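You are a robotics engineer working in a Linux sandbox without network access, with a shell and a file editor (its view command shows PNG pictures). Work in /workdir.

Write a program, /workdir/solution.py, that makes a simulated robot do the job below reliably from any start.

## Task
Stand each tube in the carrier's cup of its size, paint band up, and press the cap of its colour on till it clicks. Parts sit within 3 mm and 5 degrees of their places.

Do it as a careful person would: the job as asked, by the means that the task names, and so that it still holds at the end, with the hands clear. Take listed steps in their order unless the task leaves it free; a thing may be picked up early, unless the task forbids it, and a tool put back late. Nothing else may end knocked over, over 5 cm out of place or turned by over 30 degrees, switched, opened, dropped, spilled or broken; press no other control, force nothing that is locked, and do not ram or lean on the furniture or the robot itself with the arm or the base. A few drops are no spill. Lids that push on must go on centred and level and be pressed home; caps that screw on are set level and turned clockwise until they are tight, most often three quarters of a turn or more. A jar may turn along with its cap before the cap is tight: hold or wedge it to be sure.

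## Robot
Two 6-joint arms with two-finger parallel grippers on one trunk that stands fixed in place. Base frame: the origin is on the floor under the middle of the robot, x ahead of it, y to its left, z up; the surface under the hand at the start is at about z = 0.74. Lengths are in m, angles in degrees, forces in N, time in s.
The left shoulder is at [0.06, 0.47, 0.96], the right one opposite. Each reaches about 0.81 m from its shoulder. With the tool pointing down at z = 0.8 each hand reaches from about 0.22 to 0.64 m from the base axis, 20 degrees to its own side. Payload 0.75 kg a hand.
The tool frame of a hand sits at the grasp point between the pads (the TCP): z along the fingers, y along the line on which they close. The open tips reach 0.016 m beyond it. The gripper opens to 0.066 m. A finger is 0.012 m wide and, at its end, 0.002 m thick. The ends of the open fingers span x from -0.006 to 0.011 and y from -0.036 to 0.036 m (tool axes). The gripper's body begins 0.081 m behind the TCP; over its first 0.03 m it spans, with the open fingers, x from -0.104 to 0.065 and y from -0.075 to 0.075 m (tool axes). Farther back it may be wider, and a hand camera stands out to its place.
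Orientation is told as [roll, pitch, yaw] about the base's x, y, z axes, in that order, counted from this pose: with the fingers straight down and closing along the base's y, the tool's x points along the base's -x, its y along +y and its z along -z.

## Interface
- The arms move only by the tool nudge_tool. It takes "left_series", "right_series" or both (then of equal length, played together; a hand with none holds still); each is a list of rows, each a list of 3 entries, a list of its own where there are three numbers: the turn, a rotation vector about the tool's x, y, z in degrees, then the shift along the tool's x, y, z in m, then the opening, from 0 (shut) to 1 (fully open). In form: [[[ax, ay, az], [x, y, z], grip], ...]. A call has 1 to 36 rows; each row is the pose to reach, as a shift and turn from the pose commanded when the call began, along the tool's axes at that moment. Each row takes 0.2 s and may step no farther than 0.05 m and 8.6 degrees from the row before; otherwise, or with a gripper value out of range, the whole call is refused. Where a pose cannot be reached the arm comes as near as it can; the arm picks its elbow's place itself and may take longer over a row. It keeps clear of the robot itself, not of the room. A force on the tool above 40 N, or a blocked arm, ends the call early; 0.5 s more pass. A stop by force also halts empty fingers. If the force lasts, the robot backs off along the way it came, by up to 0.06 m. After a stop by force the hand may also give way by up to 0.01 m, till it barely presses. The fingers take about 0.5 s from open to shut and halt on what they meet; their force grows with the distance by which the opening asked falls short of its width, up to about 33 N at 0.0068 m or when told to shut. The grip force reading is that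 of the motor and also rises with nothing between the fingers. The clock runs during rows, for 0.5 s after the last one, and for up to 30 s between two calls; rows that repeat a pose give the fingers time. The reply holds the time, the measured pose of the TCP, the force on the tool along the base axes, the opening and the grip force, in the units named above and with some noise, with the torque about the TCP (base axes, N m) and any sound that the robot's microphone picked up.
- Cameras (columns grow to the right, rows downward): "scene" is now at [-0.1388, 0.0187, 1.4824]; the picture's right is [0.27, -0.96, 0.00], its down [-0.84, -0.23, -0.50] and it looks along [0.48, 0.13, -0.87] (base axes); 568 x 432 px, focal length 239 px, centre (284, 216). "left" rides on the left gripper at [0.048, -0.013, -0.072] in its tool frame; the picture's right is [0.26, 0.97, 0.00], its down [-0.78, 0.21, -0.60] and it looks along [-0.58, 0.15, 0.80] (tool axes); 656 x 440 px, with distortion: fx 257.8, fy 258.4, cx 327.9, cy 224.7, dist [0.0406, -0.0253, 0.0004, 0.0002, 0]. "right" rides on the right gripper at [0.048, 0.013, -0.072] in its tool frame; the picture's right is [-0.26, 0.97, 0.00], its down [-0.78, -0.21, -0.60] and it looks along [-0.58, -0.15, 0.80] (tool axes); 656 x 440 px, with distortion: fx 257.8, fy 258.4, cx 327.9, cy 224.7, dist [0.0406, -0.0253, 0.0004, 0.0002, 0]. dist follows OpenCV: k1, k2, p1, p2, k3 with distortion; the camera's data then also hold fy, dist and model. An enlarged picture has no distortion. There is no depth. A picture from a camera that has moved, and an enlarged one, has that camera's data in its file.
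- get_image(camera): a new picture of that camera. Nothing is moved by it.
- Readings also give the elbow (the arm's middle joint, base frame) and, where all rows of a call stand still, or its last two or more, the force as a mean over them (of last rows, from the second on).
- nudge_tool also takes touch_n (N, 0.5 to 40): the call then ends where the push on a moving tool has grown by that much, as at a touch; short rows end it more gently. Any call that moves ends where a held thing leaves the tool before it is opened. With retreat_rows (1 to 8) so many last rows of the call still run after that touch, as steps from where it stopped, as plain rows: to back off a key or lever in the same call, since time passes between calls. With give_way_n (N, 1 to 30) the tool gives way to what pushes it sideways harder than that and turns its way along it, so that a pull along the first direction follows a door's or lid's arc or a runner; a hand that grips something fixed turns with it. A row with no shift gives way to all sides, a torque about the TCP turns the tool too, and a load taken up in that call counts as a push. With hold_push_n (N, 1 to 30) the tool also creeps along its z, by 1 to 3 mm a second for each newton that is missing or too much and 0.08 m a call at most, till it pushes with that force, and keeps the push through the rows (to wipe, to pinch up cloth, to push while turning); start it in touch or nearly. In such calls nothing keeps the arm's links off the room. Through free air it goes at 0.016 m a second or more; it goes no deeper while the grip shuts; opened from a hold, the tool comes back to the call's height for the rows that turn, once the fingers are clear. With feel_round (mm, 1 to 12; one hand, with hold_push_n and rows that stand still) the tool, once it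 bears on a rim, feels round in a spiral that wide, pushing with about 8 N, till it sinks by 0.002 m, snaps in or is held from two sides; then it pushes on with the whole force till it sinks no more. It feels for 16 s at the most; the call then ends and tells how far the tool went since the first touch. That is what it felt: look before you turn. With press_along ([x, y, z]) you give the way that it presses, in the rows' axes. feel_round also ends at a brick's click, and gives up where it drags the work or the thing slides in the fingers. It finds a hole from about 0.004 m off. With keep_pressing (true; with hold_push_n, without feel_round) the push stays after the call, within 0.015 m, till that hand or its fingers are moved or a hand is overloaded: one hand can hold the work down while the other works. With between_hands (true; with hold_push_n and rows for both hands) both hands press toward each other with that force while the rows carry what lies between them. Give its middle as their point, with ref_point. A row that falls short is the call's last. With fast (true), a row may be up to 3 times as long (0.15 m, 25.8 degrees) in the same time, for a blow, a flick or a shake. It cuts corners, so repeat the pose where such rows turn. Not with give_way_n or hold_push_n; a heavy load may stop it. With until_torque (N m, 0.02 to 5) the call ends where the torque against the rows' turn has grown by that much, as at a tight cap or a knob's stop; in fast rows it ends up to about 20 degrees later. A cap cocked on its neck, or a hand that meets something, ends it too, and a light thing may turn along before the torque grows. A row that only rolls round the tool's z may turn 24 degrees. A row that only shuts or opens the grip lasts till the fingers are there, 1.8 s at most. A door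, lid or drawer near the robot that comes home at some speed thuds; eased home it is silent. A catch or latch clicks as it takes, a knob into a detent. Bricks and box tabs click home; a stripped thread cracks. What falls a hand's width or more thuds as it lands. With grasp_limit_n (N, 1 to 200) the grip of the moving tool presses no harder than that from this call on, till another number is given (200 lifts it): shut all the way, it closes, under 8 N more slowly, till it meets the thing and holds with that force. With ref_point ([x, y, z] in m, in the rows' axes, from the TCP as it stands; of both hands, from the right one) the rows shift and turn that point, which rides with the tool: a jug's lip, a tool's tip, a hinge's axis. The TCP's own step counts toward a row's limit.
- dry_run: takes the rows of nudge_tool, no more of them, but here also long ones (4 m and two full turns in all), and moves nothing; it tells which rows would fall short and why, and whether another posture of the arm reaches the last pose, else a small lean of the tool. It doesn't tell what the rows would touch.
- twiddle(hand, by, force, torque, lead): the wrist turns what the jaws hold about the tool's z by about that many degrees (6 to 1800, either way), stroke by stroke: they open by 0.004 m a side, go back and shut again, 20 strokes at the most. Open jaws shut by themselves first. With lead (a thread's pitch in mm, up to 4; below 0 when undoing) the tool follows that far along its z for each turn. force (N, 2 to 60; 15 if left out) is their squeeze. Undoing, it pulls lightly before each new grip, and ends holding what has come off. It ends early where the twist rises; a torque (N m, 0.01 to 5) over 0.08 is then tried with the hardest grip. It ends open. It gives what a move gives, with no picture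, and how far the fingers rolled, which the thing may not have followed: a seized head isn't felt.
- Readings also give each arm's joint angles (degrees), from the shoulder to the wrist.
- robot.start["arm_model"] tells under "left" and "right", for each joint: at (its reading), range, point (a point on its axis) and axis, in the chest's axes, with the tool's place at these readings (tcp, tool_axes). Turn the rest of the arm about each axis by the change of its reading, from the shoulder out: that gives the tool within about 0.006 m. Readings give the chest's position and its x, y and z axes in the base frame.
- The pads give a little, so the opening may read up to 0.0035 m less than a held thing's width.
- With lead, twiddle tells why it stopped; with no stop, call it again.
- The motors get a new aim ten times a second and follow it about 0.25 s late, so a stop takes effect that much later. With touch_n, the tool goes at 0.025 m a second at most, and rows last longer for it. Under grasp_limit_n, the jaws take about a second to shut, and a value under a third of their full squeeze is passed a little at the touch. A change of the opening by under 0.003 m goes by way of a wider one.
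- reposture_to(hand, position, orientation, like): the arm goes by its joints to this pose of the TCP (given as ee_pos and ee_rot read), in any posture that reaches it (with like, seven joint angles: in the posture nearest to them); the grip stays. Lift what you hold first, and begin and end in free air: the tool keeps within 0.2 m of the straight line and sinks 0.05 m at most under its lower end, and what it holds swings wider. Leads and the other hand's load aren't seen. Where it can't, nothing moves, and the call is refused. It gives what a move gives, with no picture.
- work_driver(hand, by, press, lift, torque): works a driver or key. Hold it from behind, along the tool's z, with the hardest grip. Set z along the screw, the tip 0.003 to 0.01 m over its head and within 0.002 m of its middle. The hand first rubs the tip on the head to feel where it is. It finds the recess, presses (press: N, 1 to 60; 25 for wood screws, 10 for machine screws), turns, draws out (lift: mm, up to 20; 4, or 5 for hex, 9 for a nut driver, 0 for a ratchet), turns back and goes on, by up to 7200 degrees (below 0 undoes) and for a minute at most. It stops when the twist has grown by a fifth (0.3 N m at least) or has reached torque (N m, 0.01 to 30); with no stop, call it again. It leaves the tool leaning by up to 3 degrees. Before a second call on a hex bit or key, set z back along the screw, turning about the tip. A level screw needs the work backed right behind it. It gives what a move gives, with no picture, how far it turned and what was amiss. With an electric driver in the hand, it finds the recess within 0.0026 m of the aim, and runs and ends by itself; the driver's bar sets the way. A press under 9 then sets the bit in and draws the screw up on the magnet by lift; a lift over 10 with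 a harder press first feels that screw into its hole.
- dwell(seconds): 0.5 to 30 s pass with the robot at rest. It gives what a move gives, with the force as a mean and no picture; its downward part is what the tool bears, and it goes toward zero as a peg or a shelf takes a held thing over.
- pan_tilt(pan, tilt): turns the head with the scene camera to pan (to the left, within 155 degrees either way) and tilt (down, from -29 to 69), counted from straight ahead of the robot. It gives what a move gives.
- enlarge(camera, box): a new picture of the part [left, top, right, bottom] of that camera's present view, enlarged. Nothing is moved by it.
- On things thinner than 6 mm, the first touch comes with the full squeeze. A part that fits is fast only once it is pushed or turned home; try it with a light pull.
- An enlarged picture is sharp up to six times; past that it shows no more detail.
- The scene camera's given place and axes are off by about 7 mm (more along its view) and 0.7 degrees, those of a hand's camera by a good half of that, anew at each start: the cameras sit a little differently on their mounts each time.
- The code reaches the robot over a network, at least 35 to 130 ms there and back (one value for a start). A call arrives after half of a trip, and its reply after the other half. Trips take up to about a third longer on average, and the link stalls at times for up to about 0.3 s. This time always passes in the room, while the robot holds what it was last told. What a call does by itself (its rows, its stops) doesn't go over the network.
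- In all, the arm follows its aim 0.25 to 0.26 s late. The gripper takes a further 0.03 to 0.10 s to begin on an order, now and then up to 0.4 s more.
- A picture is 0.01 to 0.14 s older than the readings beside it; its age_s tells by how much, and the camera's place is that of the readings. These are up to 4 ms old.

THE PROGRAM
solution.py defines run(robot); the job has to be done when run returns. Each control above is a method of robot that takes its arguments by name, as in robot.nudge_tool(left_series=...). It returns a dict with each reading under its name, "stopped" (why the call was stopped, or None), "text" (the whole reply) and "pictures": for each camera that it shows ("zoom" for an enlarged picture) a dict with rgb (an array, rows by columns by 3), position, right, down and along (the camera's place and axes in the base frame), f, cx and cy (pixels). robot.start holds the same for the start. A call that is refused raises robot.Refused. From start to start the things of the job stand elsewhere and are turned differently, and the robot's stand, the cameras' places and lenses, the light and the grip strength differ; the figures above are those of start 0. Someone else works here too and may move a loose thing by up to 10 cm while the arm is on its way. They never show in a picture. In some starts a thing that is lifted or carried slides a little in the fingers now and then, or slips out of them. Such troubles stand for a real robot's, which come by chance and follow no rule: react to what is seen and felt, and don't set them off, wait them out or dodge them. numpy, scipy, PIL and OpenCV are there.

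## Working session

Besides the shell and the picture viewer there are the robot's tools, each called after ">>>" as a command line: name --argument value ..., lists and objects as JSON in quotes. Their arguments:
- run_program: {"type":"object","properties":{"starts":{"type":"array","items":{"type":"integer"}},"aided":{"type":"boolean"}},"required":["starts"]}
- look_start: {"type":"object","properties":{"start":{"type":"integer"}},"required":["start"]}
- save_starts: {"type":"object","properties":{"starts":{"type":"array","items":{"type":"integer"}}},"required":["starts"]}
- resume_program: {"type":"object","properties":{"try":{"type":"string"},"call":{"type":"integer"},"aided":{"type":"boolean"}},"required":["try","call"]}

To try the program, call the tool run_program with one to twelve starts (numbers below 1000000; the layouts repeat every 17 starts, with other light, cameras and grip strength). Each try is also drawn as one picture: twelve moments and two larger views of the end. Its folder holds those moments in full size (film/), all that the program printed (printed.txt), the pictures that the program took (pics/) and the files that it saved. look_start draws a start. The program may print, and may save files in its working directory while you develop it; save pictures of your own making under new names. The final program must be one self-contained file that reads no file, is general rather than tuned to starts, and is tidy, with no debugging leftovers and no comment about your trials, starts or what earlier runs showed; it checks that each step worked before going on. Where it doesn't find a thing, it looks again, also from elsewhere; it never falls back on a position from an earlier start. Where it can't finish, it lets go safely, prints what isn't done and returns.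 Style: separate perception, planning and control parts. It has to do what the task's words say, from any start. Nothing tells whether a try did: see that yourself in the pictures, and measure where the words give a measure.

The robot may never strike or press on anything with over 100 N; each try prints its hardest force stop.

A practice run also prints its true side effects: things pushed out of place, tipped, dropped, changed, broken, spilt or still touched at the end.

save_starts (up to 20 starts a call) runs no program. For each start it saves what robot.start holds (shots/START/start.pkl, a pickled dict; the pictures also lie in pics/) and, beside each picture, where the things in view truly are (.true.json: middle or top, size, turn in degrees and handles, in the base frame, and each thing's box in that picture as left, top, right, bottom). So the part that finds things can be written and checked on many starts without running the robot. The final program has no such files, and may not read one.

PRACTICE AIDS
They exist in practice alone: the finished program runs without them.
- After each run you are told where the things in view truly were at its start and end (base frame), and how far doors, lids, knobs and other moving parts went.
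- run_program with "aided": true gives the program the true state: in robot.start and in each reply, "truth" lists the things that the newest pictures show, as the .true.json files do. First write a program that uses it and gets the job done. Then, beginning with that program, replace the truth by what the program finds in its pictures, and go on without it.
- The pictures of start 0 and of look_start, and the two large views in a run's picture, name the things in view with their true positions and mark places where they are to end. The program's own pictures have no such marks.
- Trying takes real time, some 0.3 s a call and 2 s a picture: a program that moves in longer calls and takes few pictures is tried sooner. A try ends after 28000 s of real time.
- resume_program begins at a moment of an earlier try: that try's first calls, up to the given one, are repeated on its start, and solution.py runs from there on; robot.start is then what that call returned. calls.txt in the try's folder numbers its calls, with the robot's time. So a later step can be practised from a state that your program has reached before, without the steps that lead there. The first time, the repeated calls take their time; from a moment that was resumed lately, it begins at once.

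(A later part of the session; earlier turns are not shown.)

```bash
cd /workdir/dev; f() { sed -n "$2p" ../runs/049_start$1/out.txt | grep -v "cap found\|carrier found\|back_off right\|take_stock" | cut -c1-160; }; echo == 209; f 209 98,175 | grep -v "scene \(red\|blue\|yellow\) tube found"; echo == 212; f 212 100,175 | grep -v "scene \(red\|blue\|green\) tube found"; echo == 214; f 214 95,135| grep -v "scene \(red\|blue\|green\) tube found"
```

```text
== 209
134 [157s cpu 26] back_off left
137 [158s cpu 26] survey
   search green tube True [400.36 222.71 755.35] err [ 4.36  1.71 -2.65] tilt 90/90.1
     149 scene green tube found n 284 share 0.82 sur 0.5 innov [ 0.43  0.18 -0.59] err [ 4.54  1.78 -2.88] tilt 90/90.1
152 [182s cpu 36] advance green tube
152 [182s cpu 36] fetch green tube
152 [185s cpu 37] pick green tube 
152 [185s cpu 37] grasp green tube  
     162 left green tube found n 278 share 0.78 sur 1.1 innov [-2.54 -0.82  2.03] err [ 3.48  1.41 -1.36] tilt 90/90.2
      step 163 miss [ 0.62 -0.4   1.39] turn [-0.01 -0.25  0.16] F [0.5, -1.6, 0.8]
     165 left green tube found n 278 share 0.81 sur 0.8 innov [-0.12 -0.    0.3 ] err [ 3.33  1.33 -1.15] tilt 90/90.2
      step 166 miss [-0.73 -0.03 -0.25] turn [ 0.03  0.21 -0.23] F [-0.1, -0.1, 2.1]
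     168 left green tube found n 276 share 0.76 sur 1.0 innov [-0.22 -0.08  0.23] err [ 3.18  1.24 -0.92] tilt 90/90.2
      step 169 miss [ 0.82 -0.36  0.37] turn [-0.05 -0.26 -0.04] F [-0.4, 0.9, 2.4]
      poor 174 left green tube seen 0.87 share 0.24 surprise 3.4
      poor 174 left green tube seen 0.89 share 0.06 surprise 0.4
     174 left green tube missing WIDE n 245 share 0.06 sur 0.4 innov [-0.33 -0.52 -0.8 ] err [-3.65  1.13 24.06] tilt 53/90.4
174 [207s cpu 38] note green tube the green tube isn't seen where it was
174 [207s cpu 38] back_off left
179 [247s cpu 52] survey
195 [274s cpu 59] advance green tube
195 [274s cpu 59] deliver left green tube
195 [274s cpu 60] hand_over left green tube 
     203 left green tube found n 230 share 0.91 sur 1.2 innov [-0.39  1.69  0.58] err [3.46 9.21 2.11] tilt 7/1.0
203 [290s cpu 60] grasp green tube  
      poor 212 right green tube seen 0.75 share 0.65 surprise 2.3
     212 right green tube hidden n 171 share 0.65 sur 2.3 innov [ 0.19 -0.38  1.02] err [3.84 9.36 2.21] tilt 7/0.9
212 [305s cpu 61] note green tube the green tube isn't seen where it was
212 [305s cpu 61] back_off left
215 [337s cpu 76] survey
236 [381s cpu 83] advance green tube
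236 [381s cpu 83] deliver left green tube
236 [382s cpu 83] hand_over left green tube 
     245 left green tube found n 229 share 0.88 sur 1.3 innov [-0.07 -0.59 -0.5 ] err [ 0.45  9.38 -1.47] tilt 9/0.2
245 [400s cpu 84] grasp green tube  
      poor 253 right green tube seen 0.75 share 0.65 surprise 3.4
     253 right green tube hidden n 172 share 0.65 sur 3.4 innov [ 0.39 -1.89  4.4 ] err [-0.11  9.9  -1.48] tilt 9/0.0
253 [411s cpu 84] note green tube the green tube isn't seen where it was
253 [411s cpu 84] back_off left
256 [437s cpu 98] survey
== 212
130 [142s cpu 25] hand_over left yellow tube 
     140 left yellow tube found n 98 share 0.80 sur 1.3 innov [ 0.17  0.33 -0.07] err [-5.61  3.3   0.26] tilt 1/0.3
140 [154s cpu 25] grasp yellow tube  
     150 right yellow tube found n 119 share 0.70 sur 1.4 innov [-1.13 -1.45  0.37] err [-5.22  2.61  0.27] tilt 1/0.7
      step 151 miss [-1.8   0.01 -1.16] turn [-0.39  0.13  0.16] F [-3.7, -2.6, 0.5]
     153 right yellow tube found n 117 share 0.89 sur 1.1 innov [ 0.17 -1.16  0.02] err [-5.23  2.    0.43] tilt 1/0.6
      step 154 miss [-0.94 -0.32 -0.73] turn [-0.02  0.14  0.19] F [-3.9, -3.3, 0.5]
     156 right yellow tube found n 115 share 0.87 sur 1.5 innov [-0.18 -0.97  0.04] err [-5.07  0.6   1.42] tilt 1/0.5
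      step 157 miss [ 0.14 -0.02 -0.05] turn [ 0.09 -0.18  0.18] F [-2.0, -2.9, 0.4]
     163 right yellow tube found n 76 share 0.87 sur 0.8 innov [-0.35  0.04  0.22] err [-5.18  1.19  1.45] tilt 1/1.5
163 [182s cpu 26] advance yellow tube
163 [182s cpu 26] deliver right yellow tube
163 [182s cpu 26] stand yellow tube 
163 [182s cpu 26] mate yellow tube 
163 [182s cpu 26] take_places yellow tube 
     175 right yellow tube found n 75 share 0.88 sur 2.2 innov [-0.49 -1.26 -0.12] err [-5.16 -1.37  1.92] tilt 1/1.4
     176 left yellow tube found n 76 share 0.96 sur 3.0 innov [ 1.91  2.24 -1.2 ] err [-4.2  -0.02  0.86] tilt 1/1.0
     177 scene yellow tube found n 90 share 0.94 sur 1.6 innov [ 0.68 -1.27 -0.76] err [-3.32 -0.98  0.14] tilt 1/1.0
   => offset [ 3.97 -5.89 30.95] sd [0.21 0.39 0.35] lean 1.0 local [38.92 -0.41  8.08] slant 79.2 F [-3.2, -2.8, -0.1] w 16.8
177 [200s cpu 26] hover right yellow tube 
   ## DROP 178 yellow tube [659. -53. 871.]
180 [203s cpu 26] note yellow tube practice drop
180 [203s cpu 26] back_off left
182 [204s cpu 26] survey
196 [226s cpu 32] advance yellow tube
196 [226s cpu 32] deliver right yellow tube
196 [226s cpu 32] stand yellow tube 
196 [226s cpu 32] mate yellow tube 
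196 [226s cpu 32] take_places yellow tube 
      poor 204 right yellow tube seen 0.41 share 0.47 surprise 1.7
     204 right yellow tube found WIDE n 76 share 0.73 sur 2.4 innov [-2.35 -2.09 20.67] err [-5.44 -1.79 45.23] tilt 1/1.1
     205 left yellow tube found n 57 share 0.72 sur 1.8 innov [1.43 1.16 0.81] err [-4.12 -0.65 45.87] tilt 1/0.3
      poor 206 scene yellow tube seen 0.35 share 0.14 surprise 1.3
     206 scene yellow tube hidden n 74 share 0.14 sur 1.3 innov [ 1.16 -1.02  0.7 ] err [-4.1  -0.58 45.88] tilt 1/0.3
   => offset [-4.55  4.12 53.68] sd [0.91 1.92 0.94] lean 0.3 local [19.33 -0.57  1.93] slant 79.0 F [-3.6, -2.1, -0.1] w 16.4
206 [242s cpu 33] hover right yellow tube 
      runup 209 miss [ 5.95  4.58 34.24] dq [ 0.    2.35 -0.48  0.53 -1.87 -0.57] q [ 35.08  56.75  64.71  -5.45 -20.42   4.61]
      poor 210 right yellow tube seen 0.40 share 0.42 surprise 1.6
      poor 210 right yellow tube seen 0.39 share 0.68 surprise 2.2
     210 right yellow tube missing WIDE n 71 share 0.68 sur 2.2 innov [-5.   -1.41 -0.37] err [ 1.64  1.21 43.35] tilt 5/3.8
      poor 211 left yellow tube seen 0.34 share 0.14 surprise 0.1
     211 left yellow tube hidden n 64 share 0.14 sur 0.1 innov [0.01 0.1  0.01] err [ 1.65  1.17 43.3 ] tilt 5/3.8
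      poor 212 scene yellow tube seen 0.37 share 0.13 surprise 3.0
     212 scene yellow tube hidden n 78 share 0.13 sur 3.0 innov [ 3.   -3.4   1.47] err [ 1.67  1.23 43.3 ] tilt 5/3.8
212 [249s cpu 33] note yellow tube the yellow tube isn't seen where it was
212 [249s cpu 33] back_off left
217 [286s cpu 46] survey
231 [306s cpu 52] advance yellow tube
231 [306s cpu 52] deliver right yellow tube
231 [306s cpu 52] stand yellow tube 
== 214
129 [148s cpu 23] note yellow tube practice drop
129 [148s cpu 23] back_off left
132 [150s cpu 23] survey
   search yellow tube True [442.83 206.98 747.62] err [ 0.83 -4.02 -2.38] tilt 90/89.9
     146 scene yellow tube found n 182 share 0.90 sur 0.3 innov [ 2.35  0.74 -3.12] err [ 1.32 -3.85 -3.1 ] tilt 90/90.0
      poor 148 scene blue tube seen 1.00 share 0.82 surprise 6.8
151 [175s cpu 31] advance yellow tube
151 [175s cpu 31] fetch yellow tube
151 [176s cpu 31] pick yellow tube 
151 [176s cpu 31] grasp yellow tube  
      poor 157 left yellow tube seen 0.93 share 0.50 surprise 0.5
      poor 157 left yellow tube seen 0.93 share 0.49 surprise 0.5
     157 left yellow tube missing WIDE n 175 share 0.49 sur 0.5 innov [-0.69 -1.62 -0.86] err [ 3.15 -3.5  -3.62] tilt 90/90.0
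   search yellow tube True [440.35 207.44 745.26] err [-1.65 -3.56 -4.74] tilt 90/87.9
     158 left yellow tube found n 171 share 0.77 sur 0.3 innov [-0.03 -0.08 -0.08] err [-1.63 -3.61 -4.91] tilt 90/88.1
158 [190s cpu 35] note yellow tube the yellow tube isn't seen where it was
158 [190s cpu 35] back_off left
158 [190s cpu 35] survey
     166 scene yellow tube found n 184 share 0.88 sur 1.3 innov [ 4.09 -0.35  0.35] err [ 1.35 -4.22 -3.31] tilt 90/88.6
      poor 167 scene blue tube seen 1.00 share 0.83 surprise 5.5
170 [208s cpu 40] advance yellow tube
```

```bash
cd /workdir/dev; ls; wc -l src/*.py; diff -rq src src_v11
```

```text
a.txt
an7.py
an_share.py
an_slide.py
an_steps.py
an_tau.py
an_x1.py
an_x2.py
an_x3.py
b.txt
base_a.txt
base_b.txt
build.py
cal.pkl
clean_v1.py
clean_v2.py
clean_v3.py
core.py
core_old.py
dbg.py
dbg2.py
drop.py
drop2.py
drop3.py
e1.py
e10.py
e11.py
e12.py
e13.py
e14.py
e2.py
e20.py
e21.py
e22.py
e23.py
e3.py
e4.py
e5.py
e6.py
e7.py
e8.py
e9.py
e_new.py
ed.py
ends.png
ends.py
exp_common.py
exp_fine.py
fake.py
far.py
fit.sh
fit0.py
kin.py
land.pkl
ld.py
m.png
m1.png
m86.png
m87.png
mem.py
mk.sh
mont.py
new_a.txt
new_b.txt
off.py
r1.py
replay.py
res.py
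s82.png
sh.sh
src
src_v1
src_v10
src_v11
src_v2
src_v3
src_v4
src_v5
src_v6
src_v7
src_v8
src_v9
stop_survey.py
t1.py
t10.py
t11.py
t12.py
t13.py
t14.py
t14a.txt
t14b.txt
t15.py
t16.py
t17.py
t18.py
t19.py
t2.py
t20.py
t21.py
t22.py
t23.py
t3.py
t30.py
t31.py
t32.py
t33.py
t34.py
t35.py
t36.py
t37.py
t38.py
t39.py
t39a.txt
t39b.txt
t4.py
t40.py
t41.py
t42.py
t43.py
t43a.txt
t43b.txt
t44.py
t45.py
t46.py
t47.py
t48.py
t49.py
t5.py
t50.py
t51.py
t52.py
t53.py
t54.py
t6.py
t60.py
t61.py
t62.py
t63.py
t7.py
t8.py
t9.py
vis0.py
x1.py
   449 src/a_base.py
   180 src/b_belief.py
   188 src/c_vision.py
   381 src/d_eyes.py
   518 src/e_plan.py
   158 src/f_control.py
   313 src/g_skills.py
   214 src/h_job.py
  2401 total
```

```bash
cd /workdir/dev; cat src/a_base.py src/b_belief.py
```

```text
"""Stand four banded tubes in the carrier's cups and press their caps on.

Perception keeps one estimate of the parts, the cameras and the arms' own
errors, and corrects it by fitting the parts' outlines to the pictures.
Planning picks hands, grips, postures and paths on that estimate.  Control
moves the soft arms in small, corrected steps.  The job ties them together,
checks every step and starts afresh from a new look when one fails.

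Lengths are in metres and angles in radians; poses are 4 x 4 matrices.
"""
import functools
import itertools
from collections import Counter, namedtuple

import cv2
import numpy as np
from scipy.spatial.transform import Rotation

SIDES = ("left", "right")
OTHER = {"left": "right", "right": "left"}
TABLE = 0.74
FULL_OPENING = 0.066
DEG = np.pi / 180
UP = np.array([0.0, 0.0, 1.0])
FINGERS_DOWN = np.diag([-1.0, 1.0, -1.0])


class Setback(Exception):
    """A step did not work out; the job looks again and plans anew."""


# --------------------------------------------------------------------------
# Geometry
# --------------------------------------------------------------------------

def length(vectors):
    return np.sqrt(np.sum(np.square(vectors), axis=-1))


def unit(vectors):
    return vectors / np.maximum(length(vectors), 1e-12)[..., None]


def rotation(*vector):
    return cv2.Rodrigues(np.array(vector, float))[0]


def pose_of(position=(0, 0, 0), axes=None):
    pose = np.eye(4)
    pose[:3, 3] = position
    if axes is not None:
        pose[:3, :3] = axes
    return pose


def inverse(pose):
    return pose_of(-pose[:3, 3] @ pose[:3, :3], pose[:3, :3].T)


def carry(pose, points):
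    return np.asarray(points) @ pose[:3, :3].T + pose[:3, 3]


def shifted(pose, shift):
    return pose_of(pose[:3, 3] + shift, pose[:3, :3])


def spun(pose, angle):
    """The pose turned about its own z."""
    return pose @ pose_of(axes=rotation(0, 0, angle))


def from_twist(twist):
    return pose_of(twist[:3], rotation(*twist[3:]))


def to_twist(pose):
    turn = Rotation.from_matrix(pose[:3, :3]).as_rotvec()
    return np.r_[pose[:3, 3], turn]


def adjoint(pose):
    """Takes a twist from the pose's frame to its parent's."""
    matrix = np.zeros((6, 6))
    matrix[:3, :3] = matrix[3:, 3:] = pose[:3, :3]
    matrix[:3, 3:] = np.cross(pose[:3, 3], pose[:3, :3].T).T
    return matrix


def righted(pose, axis=UP):
    """The pose turned the shortest way until its z lies along the axis."""
    normal = np.cross(pose[:3, 2], axis)
    angle = np.arctan2(length(normal), pose[:3, 2] @ axis)
    about = unit(normal) if length(normal) > 1e-9 else pose[:3, 0]
    return pose_of(pose[:3, 3], rotation(*about * angle) @ pose[:3, :3])


def turned_like(pose, like):
    """The pose turned about its z to match another as nearly as it can."""
    return righted(pose_of(pose[:3, 3], like[:3, :3]), pose[:3, 2])


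def lean_of(pose):
    return np.arccos(np.clip(pose[2, 2], -1, 1))


def overturned(pose):
    return pose @ np.diag([-1.0, 1.0, -1.0, 1.0])


def lying(position, heading):
    """A pose whose z lies level along the heading and whose x points down."""
    return pose_of(position, rotation(0, 0, heading) @ rotation(0, np.pi / 2, 0))


def tool_axes(heading, lean):
    """The fingers lean from straight down toward the heading."""
    return rotation(0, 0, heading) @ rotation(0, -lean, 0) @ FINGERS_DOWN


def rod(start, end, start_radius, end_radius):
    """A chain of balls, as rows of x, y, z and radius."""
    start, end = np.r_[start, start_radius], np.r_[end, end_radius]
    count = length((end - start)[:3]) / ((start_radius + end_radius) / 2)
    return np.linspace(start, end, int(count) + 2)


def carry_balls(pose, balls):
    return np.c_[carry(pose, balls[:, :3]), balls[:, 3]]


def ball_gap(balls, others):
    apart = length(balls[:, None, :3] - others[None, :, :3])
    return np.min(apart - balls[:, 3:] - others[:, 3])


def balls_hide(balls, eye, points, beyond=False):
    """Which sight lines run into a ball (also behind the point, if asked)."""
    centres = balls[:, :3] - eye
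    outside = length(centres) > balls[:, 3] + 0.01
    centres, radii = centres[outside], balls[outside, 3]
    along = unit(points - eye) @ centres.T
    limit = np.inf if beyond else length(points - eye)[:, None]
    miss = np.sum(centres ** 2, axis=1) - along ** 2
    return np.any((miss < radii ** 2) & (along > 0) & (along < limit), axis=1)


class Cylinders:
    """Solid cylinders, given as rows of centre, axis, half length, radius."""

    def __init__(self, rows):
        rows = np.reshape(rows, (-1, 8))
        self.centres, self.axes = rows[:, :3], rows[:, 3:6]
        self.halves, self.radii = rows[:, 6], rows[:, 7]

    def gap(self, balls):
        offsets = balls[:, None, :3] - self.centres
        along = np.sum(offsets * self.axes, axis=-1)
        across = np.sqrt(np.abs(np.sum(offsets ** 2, axis=-1) - along ** 2))
        outside = np.hypot(np.maximum(np.abs(along) - self.halves, 0),
                           np.maximum(across - self.radii, 0))
        return np.min(outside - balls[:, 3:], initial=1.0)

    def hide(self, eye, points, grow, beyond=False):
        """Which sight lines run into a cylinder grown by so much."""
        rays, start = points - eye, eye - self.centres
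        ray_z = rays @ self.axes.T + 1e-12
        start_z = np.sum(start * self.axes, axis=1)
        a = np.sum(rays ** 2, axis=1)[:, None] - ray_z ** 2 + 1e-12
        b = rays @ start.T - ray_z * start_z
        c = np.sum(start ** 2, axis=1) - start_z ** 2 - (self.radii + grow) ** 2
        root = np.sqrt(np.maximum(b * b - a * c, 0))
        ends = [(sign * (self.halves + grow) - start_z) / ray_z for sign in (1, -1)]
        enter = np.maximum(np.maximum((-b - root) / a, np.minimum(*ends)), 0)
        leave = np.minimum((-b + root) / a, np.maximum(*ends))
        return np.any(enter < (leave if beyond else np.minimum(leave, 1)), axis=1)


# --------------------------------------------------------------------------
# Models of the parts and of the arms
# --------------------------------------------------------------------------

# How the logarithm of red, green and blue rises on entering a surface.  Bare
# steel mirrors its surroundings, so that any change counts as its edge.
TINTS = {
    "yellow": (0.5, 0.5, -1.0),
    "red": (1.0, -0.75, -0.25),
    "blue": (-0.75, -0.25, 1.0),
    "green": (-1.0, 1.0, 0.0),
    "black": (-0.33, -0.33, -0.33),
    "grey": (-1.0, 0.0, 1.0),
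    "steel": (0.0, 0.0, 0.0),
}
TUBE_RADII = {"yellow": 0.010, "red": 0.0125, "blue": 0.015, "green": 0.0175}
EDGE_STEP = 0.002


def edge_rows(points, tangents, outwards, tint):
    """An outline is rows of a point, its tangent, the way out and the tint."""
    return np.hstack(np.broadcast_arrays(points, tangents, outwards, TINTS[tint]))


def straight_edge(start, end, outward, tint, step=EDGE_STEP):
    start, end = np.array(start), np.array(end)
    count = max(int(length(end - start) / step), 1)
    points = start + np.outer((np.arange(count) + 0.5) / count, end - start)
    return edge_rows(points, unit(end - start), outward, tint)


def round_edge(height, radius, middle, half_angle, tint, outward=None):
    count = max(int(2 * half_angle * radius / EDGE_STEP), 3)
    angles = middle + np.linspace(-half_angle, half_angle, count + 2)[1:-1]
    radial = np.c_[np.cos(angles), np.sin(angles), np.zeros(count)]
    return edge_rows(radius * radial + height * UP, np.cross(UP, radial),
                     radial if outward is None else outward, tint)


def facing(eye, radius):
    """Middle and half angle of the side of a cylinder that the eye sees."""
    ratio = min(radius / max(length(eye[:2]), 1e-9), 0.99)
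    return np.arctan2(eye[1], eye[0]), np.arccos(ratio)


def flanks(eye, radius, low, high, tint):
    middle, half_angle = facing(eye, radius)
    edges = []
    for angle in (middle - half_angle, middle + half_angle):
        radial = np.array([np.cos(angle), np.sin(angle), 0])
        edges.append(straight_edge(radius * radial + low * UP,
                                   radius * radial + high * UP, radial, tint))
    return edges


def end_edge(eye, radius, height, way, tint):
    """The outline at the end of a cylinder that faces up (way 1) or down."""
    middle, half_angle = facing(eye, radius)
    if (eye[2] - height) * way > 0:
        return round_edge(height, radius, middle + np.pi, np.pi - half_angle, tint)
    return round_edge(height, radius, middle, half_angle, tint, way * UP)


def silhouette(eye, radius, low, high, tint):
    return flanks(eye, radius, low, high, tint) + [
        end_edge(eye, radius, low, -1, tint), end_edge(eye, radius, high, 1, tint)]


class RoundPart:
    """A tube or a cap; its frame is at its middle, with z toward its top.

    It belongs on its mate, at the pose of its seat there, and goes into or
    over the mate's mouth by its depth.
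    """

    def home(self, layout):
        return layout[self.mate] @ self.seat

    def cylinders(self, pose):
        return [np.r_[pose[:3, 3], pose[:3, 2], self.half, self.radius]]

    def balls(self):
        end = max(self.half - self.radius / 2, 0) * UP
        return rod(-end, end, 1.1 * self.radius, 1.1 * self.radius)


class Tube(RoundPart):
    half = 0.065
    band = (0.0195, 0.037)
    depth = 0.037
    wall = 0.0021

    def __init__(self, colour, carrier):
        self.name, self.colour, self.mate = colour + " tube", colour, carrier
        self.radius = TUBE_RADII[colour]
        self.mass = 12 * self.radius
        self.seat = pose_of((carrier.cups[colour], 0, carrier.floor + self.half))
        self.height_in_rack = 0.012 + np.sqrt(2) * self.radius

    def outline(self, eye):
        low, high = self.band
        middle, half_angle = facing(eye, self.radius)
        edges = flanks(eye, self.radius, -self.half, low, "steel")
        edges += flanks(eye, self.radius, low, high, self.colour)
        edges += flanks(eye, self.radius, high, self.half, "steel")
        for way, height in ((-1, low), (1, high)):
            edges.append(round_edge(height, self.radius, middle, half_angle,
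                                    self.colour, way * UP))
            edges.append(end_edge(eye, self.radius, way * self.half, way, "steel"))
            if way * eye[2] - self.half > 0.3 * length(eye[:2]):
                bore = self.radius - self.wall
                edges.append(round_edge(way * self.half, bore, 0, np.pi, "black"))
        return np.vstack(edges)


class Cap(RoundPart):
    half = 0.0103
    depth = 0.0175
    bevel = 0.0005
    mass = 0.01

    def __init__(self, tube):
        self.name, self.colour, self.mate = tube.colour + " cap", tube.colour, tube
        self.radius = tube.radius + 0.003
        self.seat = pose_of((tube.half - self.depth + self.half) * UP)

    def outline(self, eye):
        end = self.half - self.bevel
        return np.vstack(silhouette(eye, self.radius, -end, end, self.colour))


class Carrier:
    """Its frame lies on the table under the row of cups, x along the row."""

    name = "carrier"
    cups = {"yellow": -0.1055, "red": -0.040, "blue": 0.0303, "green": 0.1057}
    wall, floor, rim = 0.0063, 0.008, 0.045
    corners = np.array([[-0.1445, -0.0468, 0.0075], [0.1445, -0.0468, 0.0075],
                        [0.1445, 0.0351, 0.0075], [-0.1445, 0.0351, 0.0075]])

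    def cylinders(self, pose):
        half = (self.rim - self.floor) / 2
        return [np.r_[carry(pose, (x, 0, self.floor + half)), pose[:3, 2], half,
                      TUBE_RADII[colour] + self.wall] for colour, x in self.cups.items()]

    def outline(self, eye):
        edges = []
        for colour, x in self.cups.items():
            cup = np.vstack(silhouette(eye - (x, 0, 0), TUBE_RADII[colour] + self.wall,
                                       self.floor, self.rim, "black"))
            cup[:, 0] += x
            edges.append(cup)
        for start, end in zip(self.corners, np.roll(self.corners, -1, axis=0)):
            outward = np.cross(unit(end - start), UP)
            drop = start[2] * UP * (outward @ (eye - start) > 0)
            edges.append(straight_edge(start - drop, end - drop, outward, "grey", 0.006))
        return np.vstack(edges)


# The robot's own deck overhangs the table's near edge; a huge cylinder stands in for it.
DECK = np.r_[0.185 - 100, 0, TABLE, UP, 0.095, 100]
PAD_X = 0.0025
FINGER = np.vstack(
    [rod((PAD_X + spread * 0.002, 0.002, 0.013), (0.005 + spread * 0.019, 0.012, -0.05),
         0.003, 0.011) for spread in (-1, 0, 1)]
    + [rod((x, 0.012, -0.06), (x, 0.012, -0.07), 0.013, 0.013) for x in (-0.008, 0.014)])
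PALM = np.vstack([
    rod((0, -0.062, -0.093), (0, 0.062, -0.093), 0.022, 0.022),
    rod((0, 0, -0.115), (0, 0, -0.2), 0.03, 0.036),
    rod((-0.03, 0, -0.116), (-0.06, 0, -0.116), 0.018, 0.018),
    rod((-0.07, 0, -0.113), (-0.088, 0, -0.106), 0.026, 0.026)])


class Chain:
    """Kinematics and shape of one arm, from the robot's own model of it."""

    def __init__(self, side, start):
        model = start["arm_model"][side]
        points = np.array(model["point"])
        self.sign = 1 if side == "left" else -1
        self.shoulder = points[1] + start["chest position"]
        upper = points[3] - points[1]
        self.upper, self.fore = length(upper), length(points[5] - points[3])
        self.hand = length(model["tcp"] - points[5])
        self.crank = np.arccos(upper[2] / self.upper) - model["at"][1] * DEG
        self.low, self.high = np.delete(model["range"], 2, axis=0).T * DEG
        tool = read_pose(start, side)
        self.camera = inverse(tool) @ picture_pose(start["pictures"][side])
        housing = self.camera[:3, 3] - 0.013 * self.camera[:3, 2]
        stalk = rod(housing, housing * (0.5, 1, 1), 0.013, 0.008)
        self.body = np.vstack([PALM, stalk])

    def links(self, q):
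        """The tool's pose, and each joint's axis and a point on it."""
        base = rotation(0, 0, -self.sign * q[0])
        rise = q[1] + self.crank
        elbow = self.shoulder + self.upper * base @ (np.sin(rise), 0, np.cos(rise))
        fore = base @ rotation(0, q[1] + q[2], 0)
        wrist = elbow + self.fore * fore[:, 2]
        hand = fore @ rotation(0, 0, -self.sign * q[3]) @ rotation(0, q[4], 0)
        tool = pose_of(wrist + self.hand * hand[:, 2],
                       hand @ rotation(0, 0, -self.sign * q[5]))
        axes = np.array([-self.sign * UP, base[:, 1], base[:, 1], -self.sign * fore[:, 2],
                         hand[:, 1], -self.sign * hand[:, 2]])
        return tool, axes, np.array([self.shoulder] * 2 + [elbow] + [wrist] * 3)

    def pose(self, q):
        return self.links(q)[0]

    def jacobian(self, q):
        """Twists about the base's origin, one column for each joint."""
        _, axes, points = self.links(q)
        return np.hstack([np.cross(points, axes), axes]).T

    def torques(self, q, load):
        """The pull of gravity on each joint, in N m."""
        tool, axes, points = self.links(q)
        shoulder, elbow, wrist, tip = points[1], points[2], points[3], tool[:3, 3]
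        weights = ((2, 0.8, (shoulder + 2 * elbow) / 3), (3, 0.75, (elbow + wrist) / 2),
                   (6, 0.75, (wrist + tip) / 2), (6, load, tip))
        torques = np.zeros(6)
        for joints, mass, centre in weights:
            levers = np.sum(np.cross(UP, centre - points) * axes, axis=1)
            torques[:joints] += 9.81 * mass * levers[:joints]
        return torques

    def postures(self, pose):
        """The joint angles that give the pose, whatever the joints' ranges."""
        wrist = pose[:3, 3] - self.hand * pose[:3, 2] - self.shoulder
        reach = length(wrist)
        if not 0.1 < reach < self.upper + self.fore:
            return []
        upper, fore = self.upper, self.fore
        swing = np.arctan2(wrist[1], wrist[0])
        lift = (np.arccos(wrist[2] / reach) - self.crank
                - np.arccos((upper ** 2 + reach ** 2 - fore ** 2) / (2 * upper * reach)))
        bend = self.crank + np.arccos((reach ** 2 - upper ** 2 - fore ** 2) / (2 * upper * fore))
        rest = (rotation(0, 0, swing) @ rotation(0, lift + bend, 0)).T @ pose[:3, :3]
        return [np.array([-self.sign * swing, lift, bend,
                          -self.sign * np.arctan2(way * rest[1, 2], way * rest[0, 2]),
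                          way * np.arccos(np.clip(rest[2, 2], -1, 1)),
                          -self.sign * np.arctan2(way * rest[2, 1], -way * rest[2, 0])])
                for way in (1, -1)]

    def margin(self, q):
        return min(np.min(q - self.low), np.min(self.high - q))

    def balls(self, q, opening):
        """The fingers, and the rest of the hand and the arm, as balls."""
        tool, _, points = self.links(q)
        shoulder, elbow, wrist = points[1:4]
        finger = FINGER + (0, opening / 2, 0, 0)
        fingers = carry_balls(tool, np.vstack([finger, finger * (1, -1, 1, 1)]))
        forearm = unit(elbow - wrist)
        return fingers, np.vstack([
            carry_balls(tool, self.body),
            rod(wrist + 0.03 * forearm, wrist + 0.09 * forearm, 0.042, 0.05),
            rod(wrist + 0.13 * forearm, elbow, 0.033, 0.04),
            rod(elbow, shoulder, 0.05, 0.06)])


def read_pose(reply, side):
    turn = Rotation.from_euler("xyz", reply[side + "_ee_rot"], degrees=True)
    return pose_of(reply[side + "_ee_pos"], turn.as_matrix() @ FINGERS_DOWN)


def picture_pose(picture):
    axes = np.array([picture["right"], picture["down"], picture["along"]]).T
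    return pose_of(picture["position"], Rotation.from_matrix(axes).as_matrix())


# --------------------------------------------------------------------------
# Perception: the estimate
# --------------------------------------------------------------------------

def spreads(x, y, z, about_x, about_y, about_z):
    """A covariance of a pose from its spreads in millimetres and degrees."""
    return np.diag(np.r_[np.array([x, y, z]) / 1000,
                         np.array([about_x, about_y, about_z]) * DEG] ** 2)


def in_frame(covariance, axes):
    """A covariance along the parent's axes, told along a child's axes."""
    change = adjoint(pose_of(axes=axes.T))
    return change @ covariance @ change.T


# A fitted pose, with weighted equations for the twist that is still left; how much
# of the outline is in view, how much of that lies on edges, and how many spreads
# the pose is from the expected one.
Sighting = namedtuple("Sighting", "pose weights residual seen share surprise")


class Belief:
    """A Kalman filter over the parts, the cameras' mounts and the arms.

    Parts and cameras hang in a tree, on the table (None), on a hand or on
    another part.  A joint differs from its reading by a fixed offset, by a
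    flex under gravity and by a slack that changes as the arm moves.
    """

    OFFSET = np.array([0.8, 0.6, 0.6, 2.3, 1.6, 2.6]) * DEG
    FLEX = np.array([0.0, 0.1, 0.15, 0.5, 0.5, 0.0]) * DEG
    SLACK = np.array([0.06, 0.08, 0.08, 0.2, 0.2, 0.2]) * DEG
    SLACK_TRAVEL = 40 * DEG
    FIT_ERROR = spreads(0.1, 0.1, 0.1, 0.1, 0.1, 0.1)
    SCALE_ERROR = 0.004

    def __init__(self, chains, parts):
        self.chains = chains
        self.joints = {side: np.zeros(6) for side in SIDES}
        self.openings = {side: FULL_OPENING for side in SIDES}
        self.errors = {side: np.zeros((3, 6)) for side in SIDES}
        self.parent, self.local, self.block, self.mounts = {}, {}, {}, {}
        self.parts, self.fixtures = parts, []
        cameras = [("camera", name) for name in SIDES + ("scene",)]
        size = 0
        for node in list(SIDES) + cameras + parts:
            self.block[node] = slice(size, size + (18 if node in SIDES else 6))
            size = self.block[node].stop
        self.covariance = np.zeros((size, size))
        for side in SIDES:
            self.restart(side, np.diag(np.r_[self.OFFSET, self.FLEX, self.SLACK] ** 2))
            self.put(("camera", side), side, np.eye(4), spreads(3.5, 3.5, 8, 0.4, 0.4, 0.4))
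        self.put(("camera", "scene"), None, np.eye(4), spreads(6, 6, 14, 0.7, 0.7, 0.7))
        self.first_covariance = self.covariance.copy()

    def restart(self, node, covariance):
        block = self.block[node]
        self.covariance[block, :] = self.covariance[:, block] = 0
        self.covariance[block, block] = covariance

    def put(self, node, parent, local, covariance):
        self.parent[node], self.local[node] = parent, local
        self.restart(node, covariance)

    def hang(self, part, parent, pose, covariance):
        """Hang a part on a parent; the covariance is along the parent's axes."""
        local = inverse(self.pose(parent)) @ pose
        self.put(part, parent, local, in_frame(covariance, local[:3, :3]))

    def doubt(self, part, covariance):
        """Widen a part's covariance, along its parent's axes."""
        block = self.block[part]
        self.covariance[block, block] += in_frame(covariance, self.local[part][:3, :3])

    def loosen(self):
        """After a surprise, trust a little less what has been learnt of arms and cameras."""
        self.covariance += 0.05 * self.first_covariance

    def forget(self, part):
        self.parent.pop(part, None)

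    def knows(self, part):
        return part in self.parent and (
            self.parent[part] not in self.parts or self.knows(self.parent[part]))

    def held_by(self, side):
        return next((part for part in self.parts if self.parent.get(part) == side), None)

    def take_reading(self, side, q, opening):
        keep = np.exp(-length(q - self.joints[side]) / self.SLACK_TRAVEL)
        slack = slice(self.block[side].stop - 6, self.block[side].stop)
        self.errors[side][2] *= keep
        self.covariance[slack, :] *= keep
        self.covariance[:, slack] *= keep
        self.covariance[slack, slack] += np.diag((1 - keep ** 2) * self.SLACK ** 2)
        self.joints[side], self.openings[side] = q, opening

    def take_mount(self, camera, told):
        """Follow the place that a camera's latest picture tells for it."""
        node = ("camera", camera)
        if camera in SIDES:
            told = inverse(self.chains[camera].pose(self.joints[camera])) @ told
        before = self.mounts.get(camera, np.eye(4))
        self.local[node] = told @ inverse(before) @ self.local[node]
        self.mounts[camera] = told

    def torques(self, side, q):
        held = self.held_by(side)
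        return self.chains[side].torques(q, held.mass if held else 0)

    def joint_error(self, side, q):
        offset, flex, slack = self.errors[side]
        return offset + flex * self.torques(side, q) + slack

    def true_joints(self, side):
        return self.joints[side] + self.joint_error(side, self.joints[side])

    def pose(self, node):
        if node is None:
            return np.eye(4)
        if node in SIDES:
            return self.chains[node].pose(self.true_joints(node))
        return self.pose(self.parent[node]) @ self.local[node]

    def jacobian(self, node):
        """How the state moves a node, as a twist about the base's origin."""
        if node is None or node in SIDES:
            jacobian = np.zeros((6, len(self.covariance)))
            if node:
                joints = self.chains[node].jacobian(self.true_joints(node))
                flex = joints * self.torques(node, self.joints[node])
                jacobian[:, self.block[node]] = np.hstack([joints, flex, joints])
            return jacobian
        jacobian = self.jacobian(self.parent[node])
        jacobian[:, self.block[node]] = adjoint(self.pose(node))
        return jacobian

    def relative(self, part, viewer):
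        """A part's pose in a viewer's frame, and its Jacobian in its own."""
        pose = self.pose(part)
        jacobian = adjoint(inverse(pose)) @ (self.jacobian(part) - self.jacobian(viewer))
        return inverse(self.pose(viewer)) @ pose, jacobian

    def expect(self, part, viewer):
        pose, jacobian = self.relative(part, viewer)
        return pose, jacobian @ self.covariance @ jacobian.T

    def fuse(self, part, viewer, sighting):
        weights, total = sighting.weights, np.zeros(len(self.covariance))
        depth = weights[:, :3] @ inverse(sighting.pose)[:3, 3] * self.SCALE_ERROR
        noise = np.eye(6) + weights @ self.FIT_ERROR @ weights.T + np.outer(depth, depth)
        for _ in range(3):
            pose, jacobian = self.relative(part, viewer)
            rows = weights @ jacobian
            miss = sighting.residual - weights @ to_twist(inverse(sighting.pose) @ pose)
            spread = rows @ self.covariance
            gain = np.linalg.solve(spread @ rows.T + noise, spread).T
            step = gain @ (miss + rows @ total) - total
            total += step
            for side in SIDES:
                self.errors[side] += step[self.block[side]].reshape(3, 6)
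            for node in self.parent:
                self.local[node] = self.local[node] @ from_twist(step[self.block[node]])
        covariance = self.covariance - gain @ spread
        self.covariance = (covariance + covariance.T) / 2

    def layout(self):
        """The pose of every part whose place is known."""
        return {part: self.pose(part) for part in self.parts if self.knows(part)}

    def arm_balls(self, side):
        return np.vstack(self.chains[side].balls(self.true_joints(side), self.openings[side]))


def solids(layout, extra=()):
    rows = [row for part, pose in layout.items() for row in part.cylinders(pose)]
    return Cylinders(rows + list(extra))
```

```bash
cd /workdir/dev; cat src/c_vision.py; cat build.py
```

```text
# --------------------------------------------------------------------------
# Perception: fitting outlines to a picture
# --------------------------------------------------------------------------

def log_colour(rgb):
    return np.log(np.maximum(rgb, 0) + 20)


def tint_rise(change, tints):
    """How strongly a change of log colour looks like entering each tint."""
    steel = ~np.any(tints, axis=-1)
    return np.where(steel, length(change), np.sum(change * tints, axis=-1))


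class View:
    """A picture with its lens; points are given in the camera's frame."""

    def __init__(self, camera, picture):
        self.node = ("camera", camera)
        self.rgb = np.asarray(picture["rgb"])
        self.size = np.array(self.rgb.shape[1::-1])
        self.focal = np.array([picture["f"], picture.get("fy", picture["f"])])
        self.centre = np.array([picture["cx"], picture["cy"]]) - 0.5
        self.lens = picture.get("dist", np.zeros(5))

    def project(self, points):
        x, y = (points[..., i] / np.maximum(points[..., 2], 1e-3) for i in (0, 1))
        k1, k2, p1, p2, k3 = self.lens
        r2 = np.minimum(x * x + y * y, 2.6)
        gain = 1 + r2 * (k1 + r2 * (k2 + r2 * k3))
        bent = np.stack([x * gain + 2 * p1 * x * y + p2 * (r2 + 2 * x * x),
                         y * gain + p1 * (r2 + 2 * y * y) + 2 * p2 * x * y], axis=-1)
        return bent * self.focal + self.centre

    def shows(self, points, border=3):
        pixels = self.project(points)
        inside = np.all((pixels > border) & (pixels < self.size - 1 - border), axis=-1)
        return inside & (points[..., 2] > 0.01)

    @functools.lru_cache(2)
    def smooth(self):
        return cv2.GaussianBlur(np.float32(self.rgb), (0, 0), 0.6)

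    @functools.lru_cache(4)
    def slope_map(self, blur):
        """The step of log colour along the rows and the columns."""
        soft = cv2.GaussianBlur(log_colour(np.float32(self.rgb)), (0, 0), blur)
        steps = 2.5 * blur * np.stack(np.gradient(soft, axis=(1, 0)), axis=2)
        steps[[0, -1]] = steps[:, [0, -1]] = 0
        return steps

    def sample(self, pixels):
        return cv2.remap(self.smooth(), pixels.astype(np.float32), None, cv2.INTER_CUBIC,
                         borderMode=cv2.BORDER_REPLICATE)

    def slopes(self, pixels, blur):
        index = np.clip(np.rint(pixels).astype(int), 0, self.size - 1)
        return self.slope_map(blur)[index[..., 1], index[..., 0]]


class Trace:
    """The part of an outline that a view shows, in pixels."""

    def __init__(self, view, part, pose, hidden):
        whole = part.outline(inverse(pose)[:3, 3])
        outline = whole[view.shows(carry(pose, whole[:, :3]))]
        outline = outline[~hidden(pose, outline)]
        points, tangents, outwards, self.tints = np.split(outline, 4, axis=1)
        self.pixels = view.project(carry(pose, points))
        self.count, self.seen = len(points), len(points) / len(whole)
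        gradient = np.stack([(view.project(carry(pose, points + step)) - self.pixels) / 1e-5
                             for step in 1e-5 * np.eye(3)], axis=-1)
        along = unit(np.einsum("nij,nj->ni", gradient, tangents))
        normals = along[:, ::-1] * (1, -1)
        ways = np.einsum("ni,nij,nj->n", normals, gradient, outwards)
        self.normals = normals * np.sign(ways)[:, None]
        self.motion = np.concatenate([gradient, np.cross(points[:, None], gradient)], axis=-1)
        self.scale = view.focal[0] / length(carry(pose, points))


class OutlineFit:
    """Finds a part near where it is expected in a view."""

    LEAST_POINTS = 15
    DOUBTLESS_SHARE = 0.8
    SAMPLES = 1200

    def __init__(self, view, part, hidden):
        self.view, self.part, self.hidden = view, part, hidden

    def trace(self, pose):
        return Trace(self.view, self.part, pose, self.hidden)

    def fit(self, pose, covariance):
        """The best match as a sighting, or None if too little is in view."""
        values, vectors = np.linalg.eigh(covariance)
        root = vectors * np.sqrt(np.maximum(values, 0))
        trace = self.trace(pose)
        if trace.count < self.LEAST_POINTS:
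            return None
        best = self.refine(pose, root, self.search(trace, root))
        if best is None or best.share < self.DOUBTLESS_SHARE:
            sightings = filter(None, [best, self.refine(pose, root, np.zeros(6))])
            best = max(sightings, key=lambda sighting: sighting.share, default=None)
        return best

    def refine(self, pose, root, steps):
        """Draw the outline onto the edges, from so many spreads off the pose."""
        for reach in (4.0, 2.5, 1.5):
            fitted = pose @ from_twist(root @ steps)
            trace = self.trace(fitted)
            if trace.count < self.LEAST_POINTS:
                return None
            reach *= max(1.0, np.median(trace.scale) / 4000)
            rows, offsets, near = self.match(trace, root, steps, reach)
            steps = steps + np.linalg.solve(root.T @ rows.T @ rows @ root + np.eye(6),
                                            root.T @ rows.T @ offsets - steps)
        basis, weights = np.linalg.qr(rows)
        return Sighting(fitted, weights, basis.T @ offsets,
                        seen=trace.seen, share=np.mean(near), surprise=length(steps))

    def search(self, trace, root):
        """Try many poses from the covariance, on ever sharper edge maps."""
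        some = np.unique(np.linspace(0, trace.count - 1, 90).astype(int))
        modes = trace.motion[some] @ root
        _, sizes, axes = np.linalg.svd(modes.reshape(-1, 6), full_matrices=False)
        sizes = sizes / np.sqrt(len(some)) + 1e-9
        random = np.random.default_rng(0)
        best, stride = np.zeros((1, 6)), 1.4 * sizes[0]
        while stride > 1.2:
            jumps = random.normal(size=(self.SAMPLES, 6)) * np.minimum(1.4, stride / sizes)
            samples = np.vstack([best, np.resize(best, jumps.shape) + jumps @ axes])
            pixels = trace.pixels[some] + np.einsum("nij,kj->kni", modes, samples)
            blur = 2 ** int(np.clip(np.log2(stride / 3), 0, 3))
            slopes = self.view.slopes(pixels, blur)
            change = -np.einsum("knic,ni->knc", slopes, trace.normals[some])
            scores = np.mean(np.tanh(tint_rise(change, trace.tints[some]) / 0.4), axis=1)
            scores -= 0.004 * np.sum(samples ** 2, axis=1)
            best, stride = samples[np.argsort(-scores)[:20]], stride / 2.2
        return best[0]

    def find_edges(self, trace, reach):
        """For each point, how far out along its normal the likeliest edge lies.

        Against a background of the part's own tint, any change counts.
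        """
        places = np.arange(-np.ceil(reach) - 2.5, np.ceil(reach) + 2.6, 0.5)
        across = trace.pixels[:, None] + places[:, None] * trace.normals[:, None]
        along = (trace.normals[:, ::-1] * (1, -1))[:, None]
        profile = np.mean([self.view.sample(across + k * along) for k in (-1, 0, 1)], axis=0)
        steep = length(profile[:, 5:-3] - profile[:, 3:-5])
        logs, tints = log_colour(profile), trace.tints[:, None]
        inside, outside = logs[:, 1:-9], logs[:, 9:-1]
        alike = (np.sum(outside * tints, axis=-1) > 0.6) & (np.sum(inside * tints, axis=-1) > 0.2)
        rise = tint_rise(inside - outside, tints * ~alike[..., None])
        before, here, after = steep[:, :-2], steep[:, 1:-1], steep[:, 2:]
        bend = np.minimum(before - 2 * here + after, -1e-6)
        places = places[5:-5] + 0.25 * (before - after) / bend
        worth = np.tanh(rise / 0.4) * np.exp(-0.5 * (places / reach) ** 2)
        worth *= (here >= before) & (here > after) & (rise > 0.12) & (here > 3)
        index = np.arange(trace.count), np.argmax(worth, axis=1)
        return np.where(worth[index] > 0, places[index], 0), worth[index] > 0

    def match(self, trace, root, steps, reach):
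        """Weighted equations for the twist that takes the trace onto the edges.

        Stray edges count less, and an even swelling of the outline, which blur
        can cause, is partly put down to the picture.
        """
        offsets, found = self.find_edges(trace, reach)
        rows = np.einsum("ni,nij->nj", trace.normals, trace.motion)
        noise = np.hypot(0.45, 0.00015 * trace.scale)
        design = np.c_[rows @ root, np.full(trace.count, 0.3)]
        misses = offsets
        for _ in range(4):
            weights = found / noise / (1 + (misses / np.maximum(noise, reach / 3)) ** 2)
            weighted = design * weights[:, None]
            change = np.linalg.solve(weighted.T @ weighted + np.eye(7),
                                     weighted.T @ (offsets * weights) - np.r_[steps, 0])
            misses = offsets - design @ change
        weights = weights * 0.6
        swell = 0.3 * weights
        damping = (1 - 1 / np.sqrt(1 + swell @ swell)) / max(swell @ swell, 1e-9)
        equations = np.c_[rows, offsets] * weights[:, None]
        equations -= damping * np.outer(swell, swell @ equations)
        return equations[:, :6], equations[:, 6], found & (np.abs(misses) < 1.7 * noise)


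import sys,glob,py_compile
src=''.join(open(f).read() for f in sorted(glob.glob('/workdir/dev/src/*.py')))
open('/workdir/dev/core.py','w').write(src)
if 'clean' not in sys.argv:
    d=open('/workdir/dev/dbg.py').read().replace('EXTRA',open('/workdir/dev/dbg2.py').read())
    src+="\nQUIET=('travel','park','home','steer','posture_with','sink','posture_for','bring','allow_slide','observe','holds','check_hold','shift','over_mouth','offset','mouth','done','seated','next_part','look_at_load','approach','outlooks')\n"+d
    for f in sys.argv[1:]: src+=open(f).read()
open('/workdir/solution.py','w').write(src)
py_compile.compile('/workdir/solution.py',doraise=True)
```

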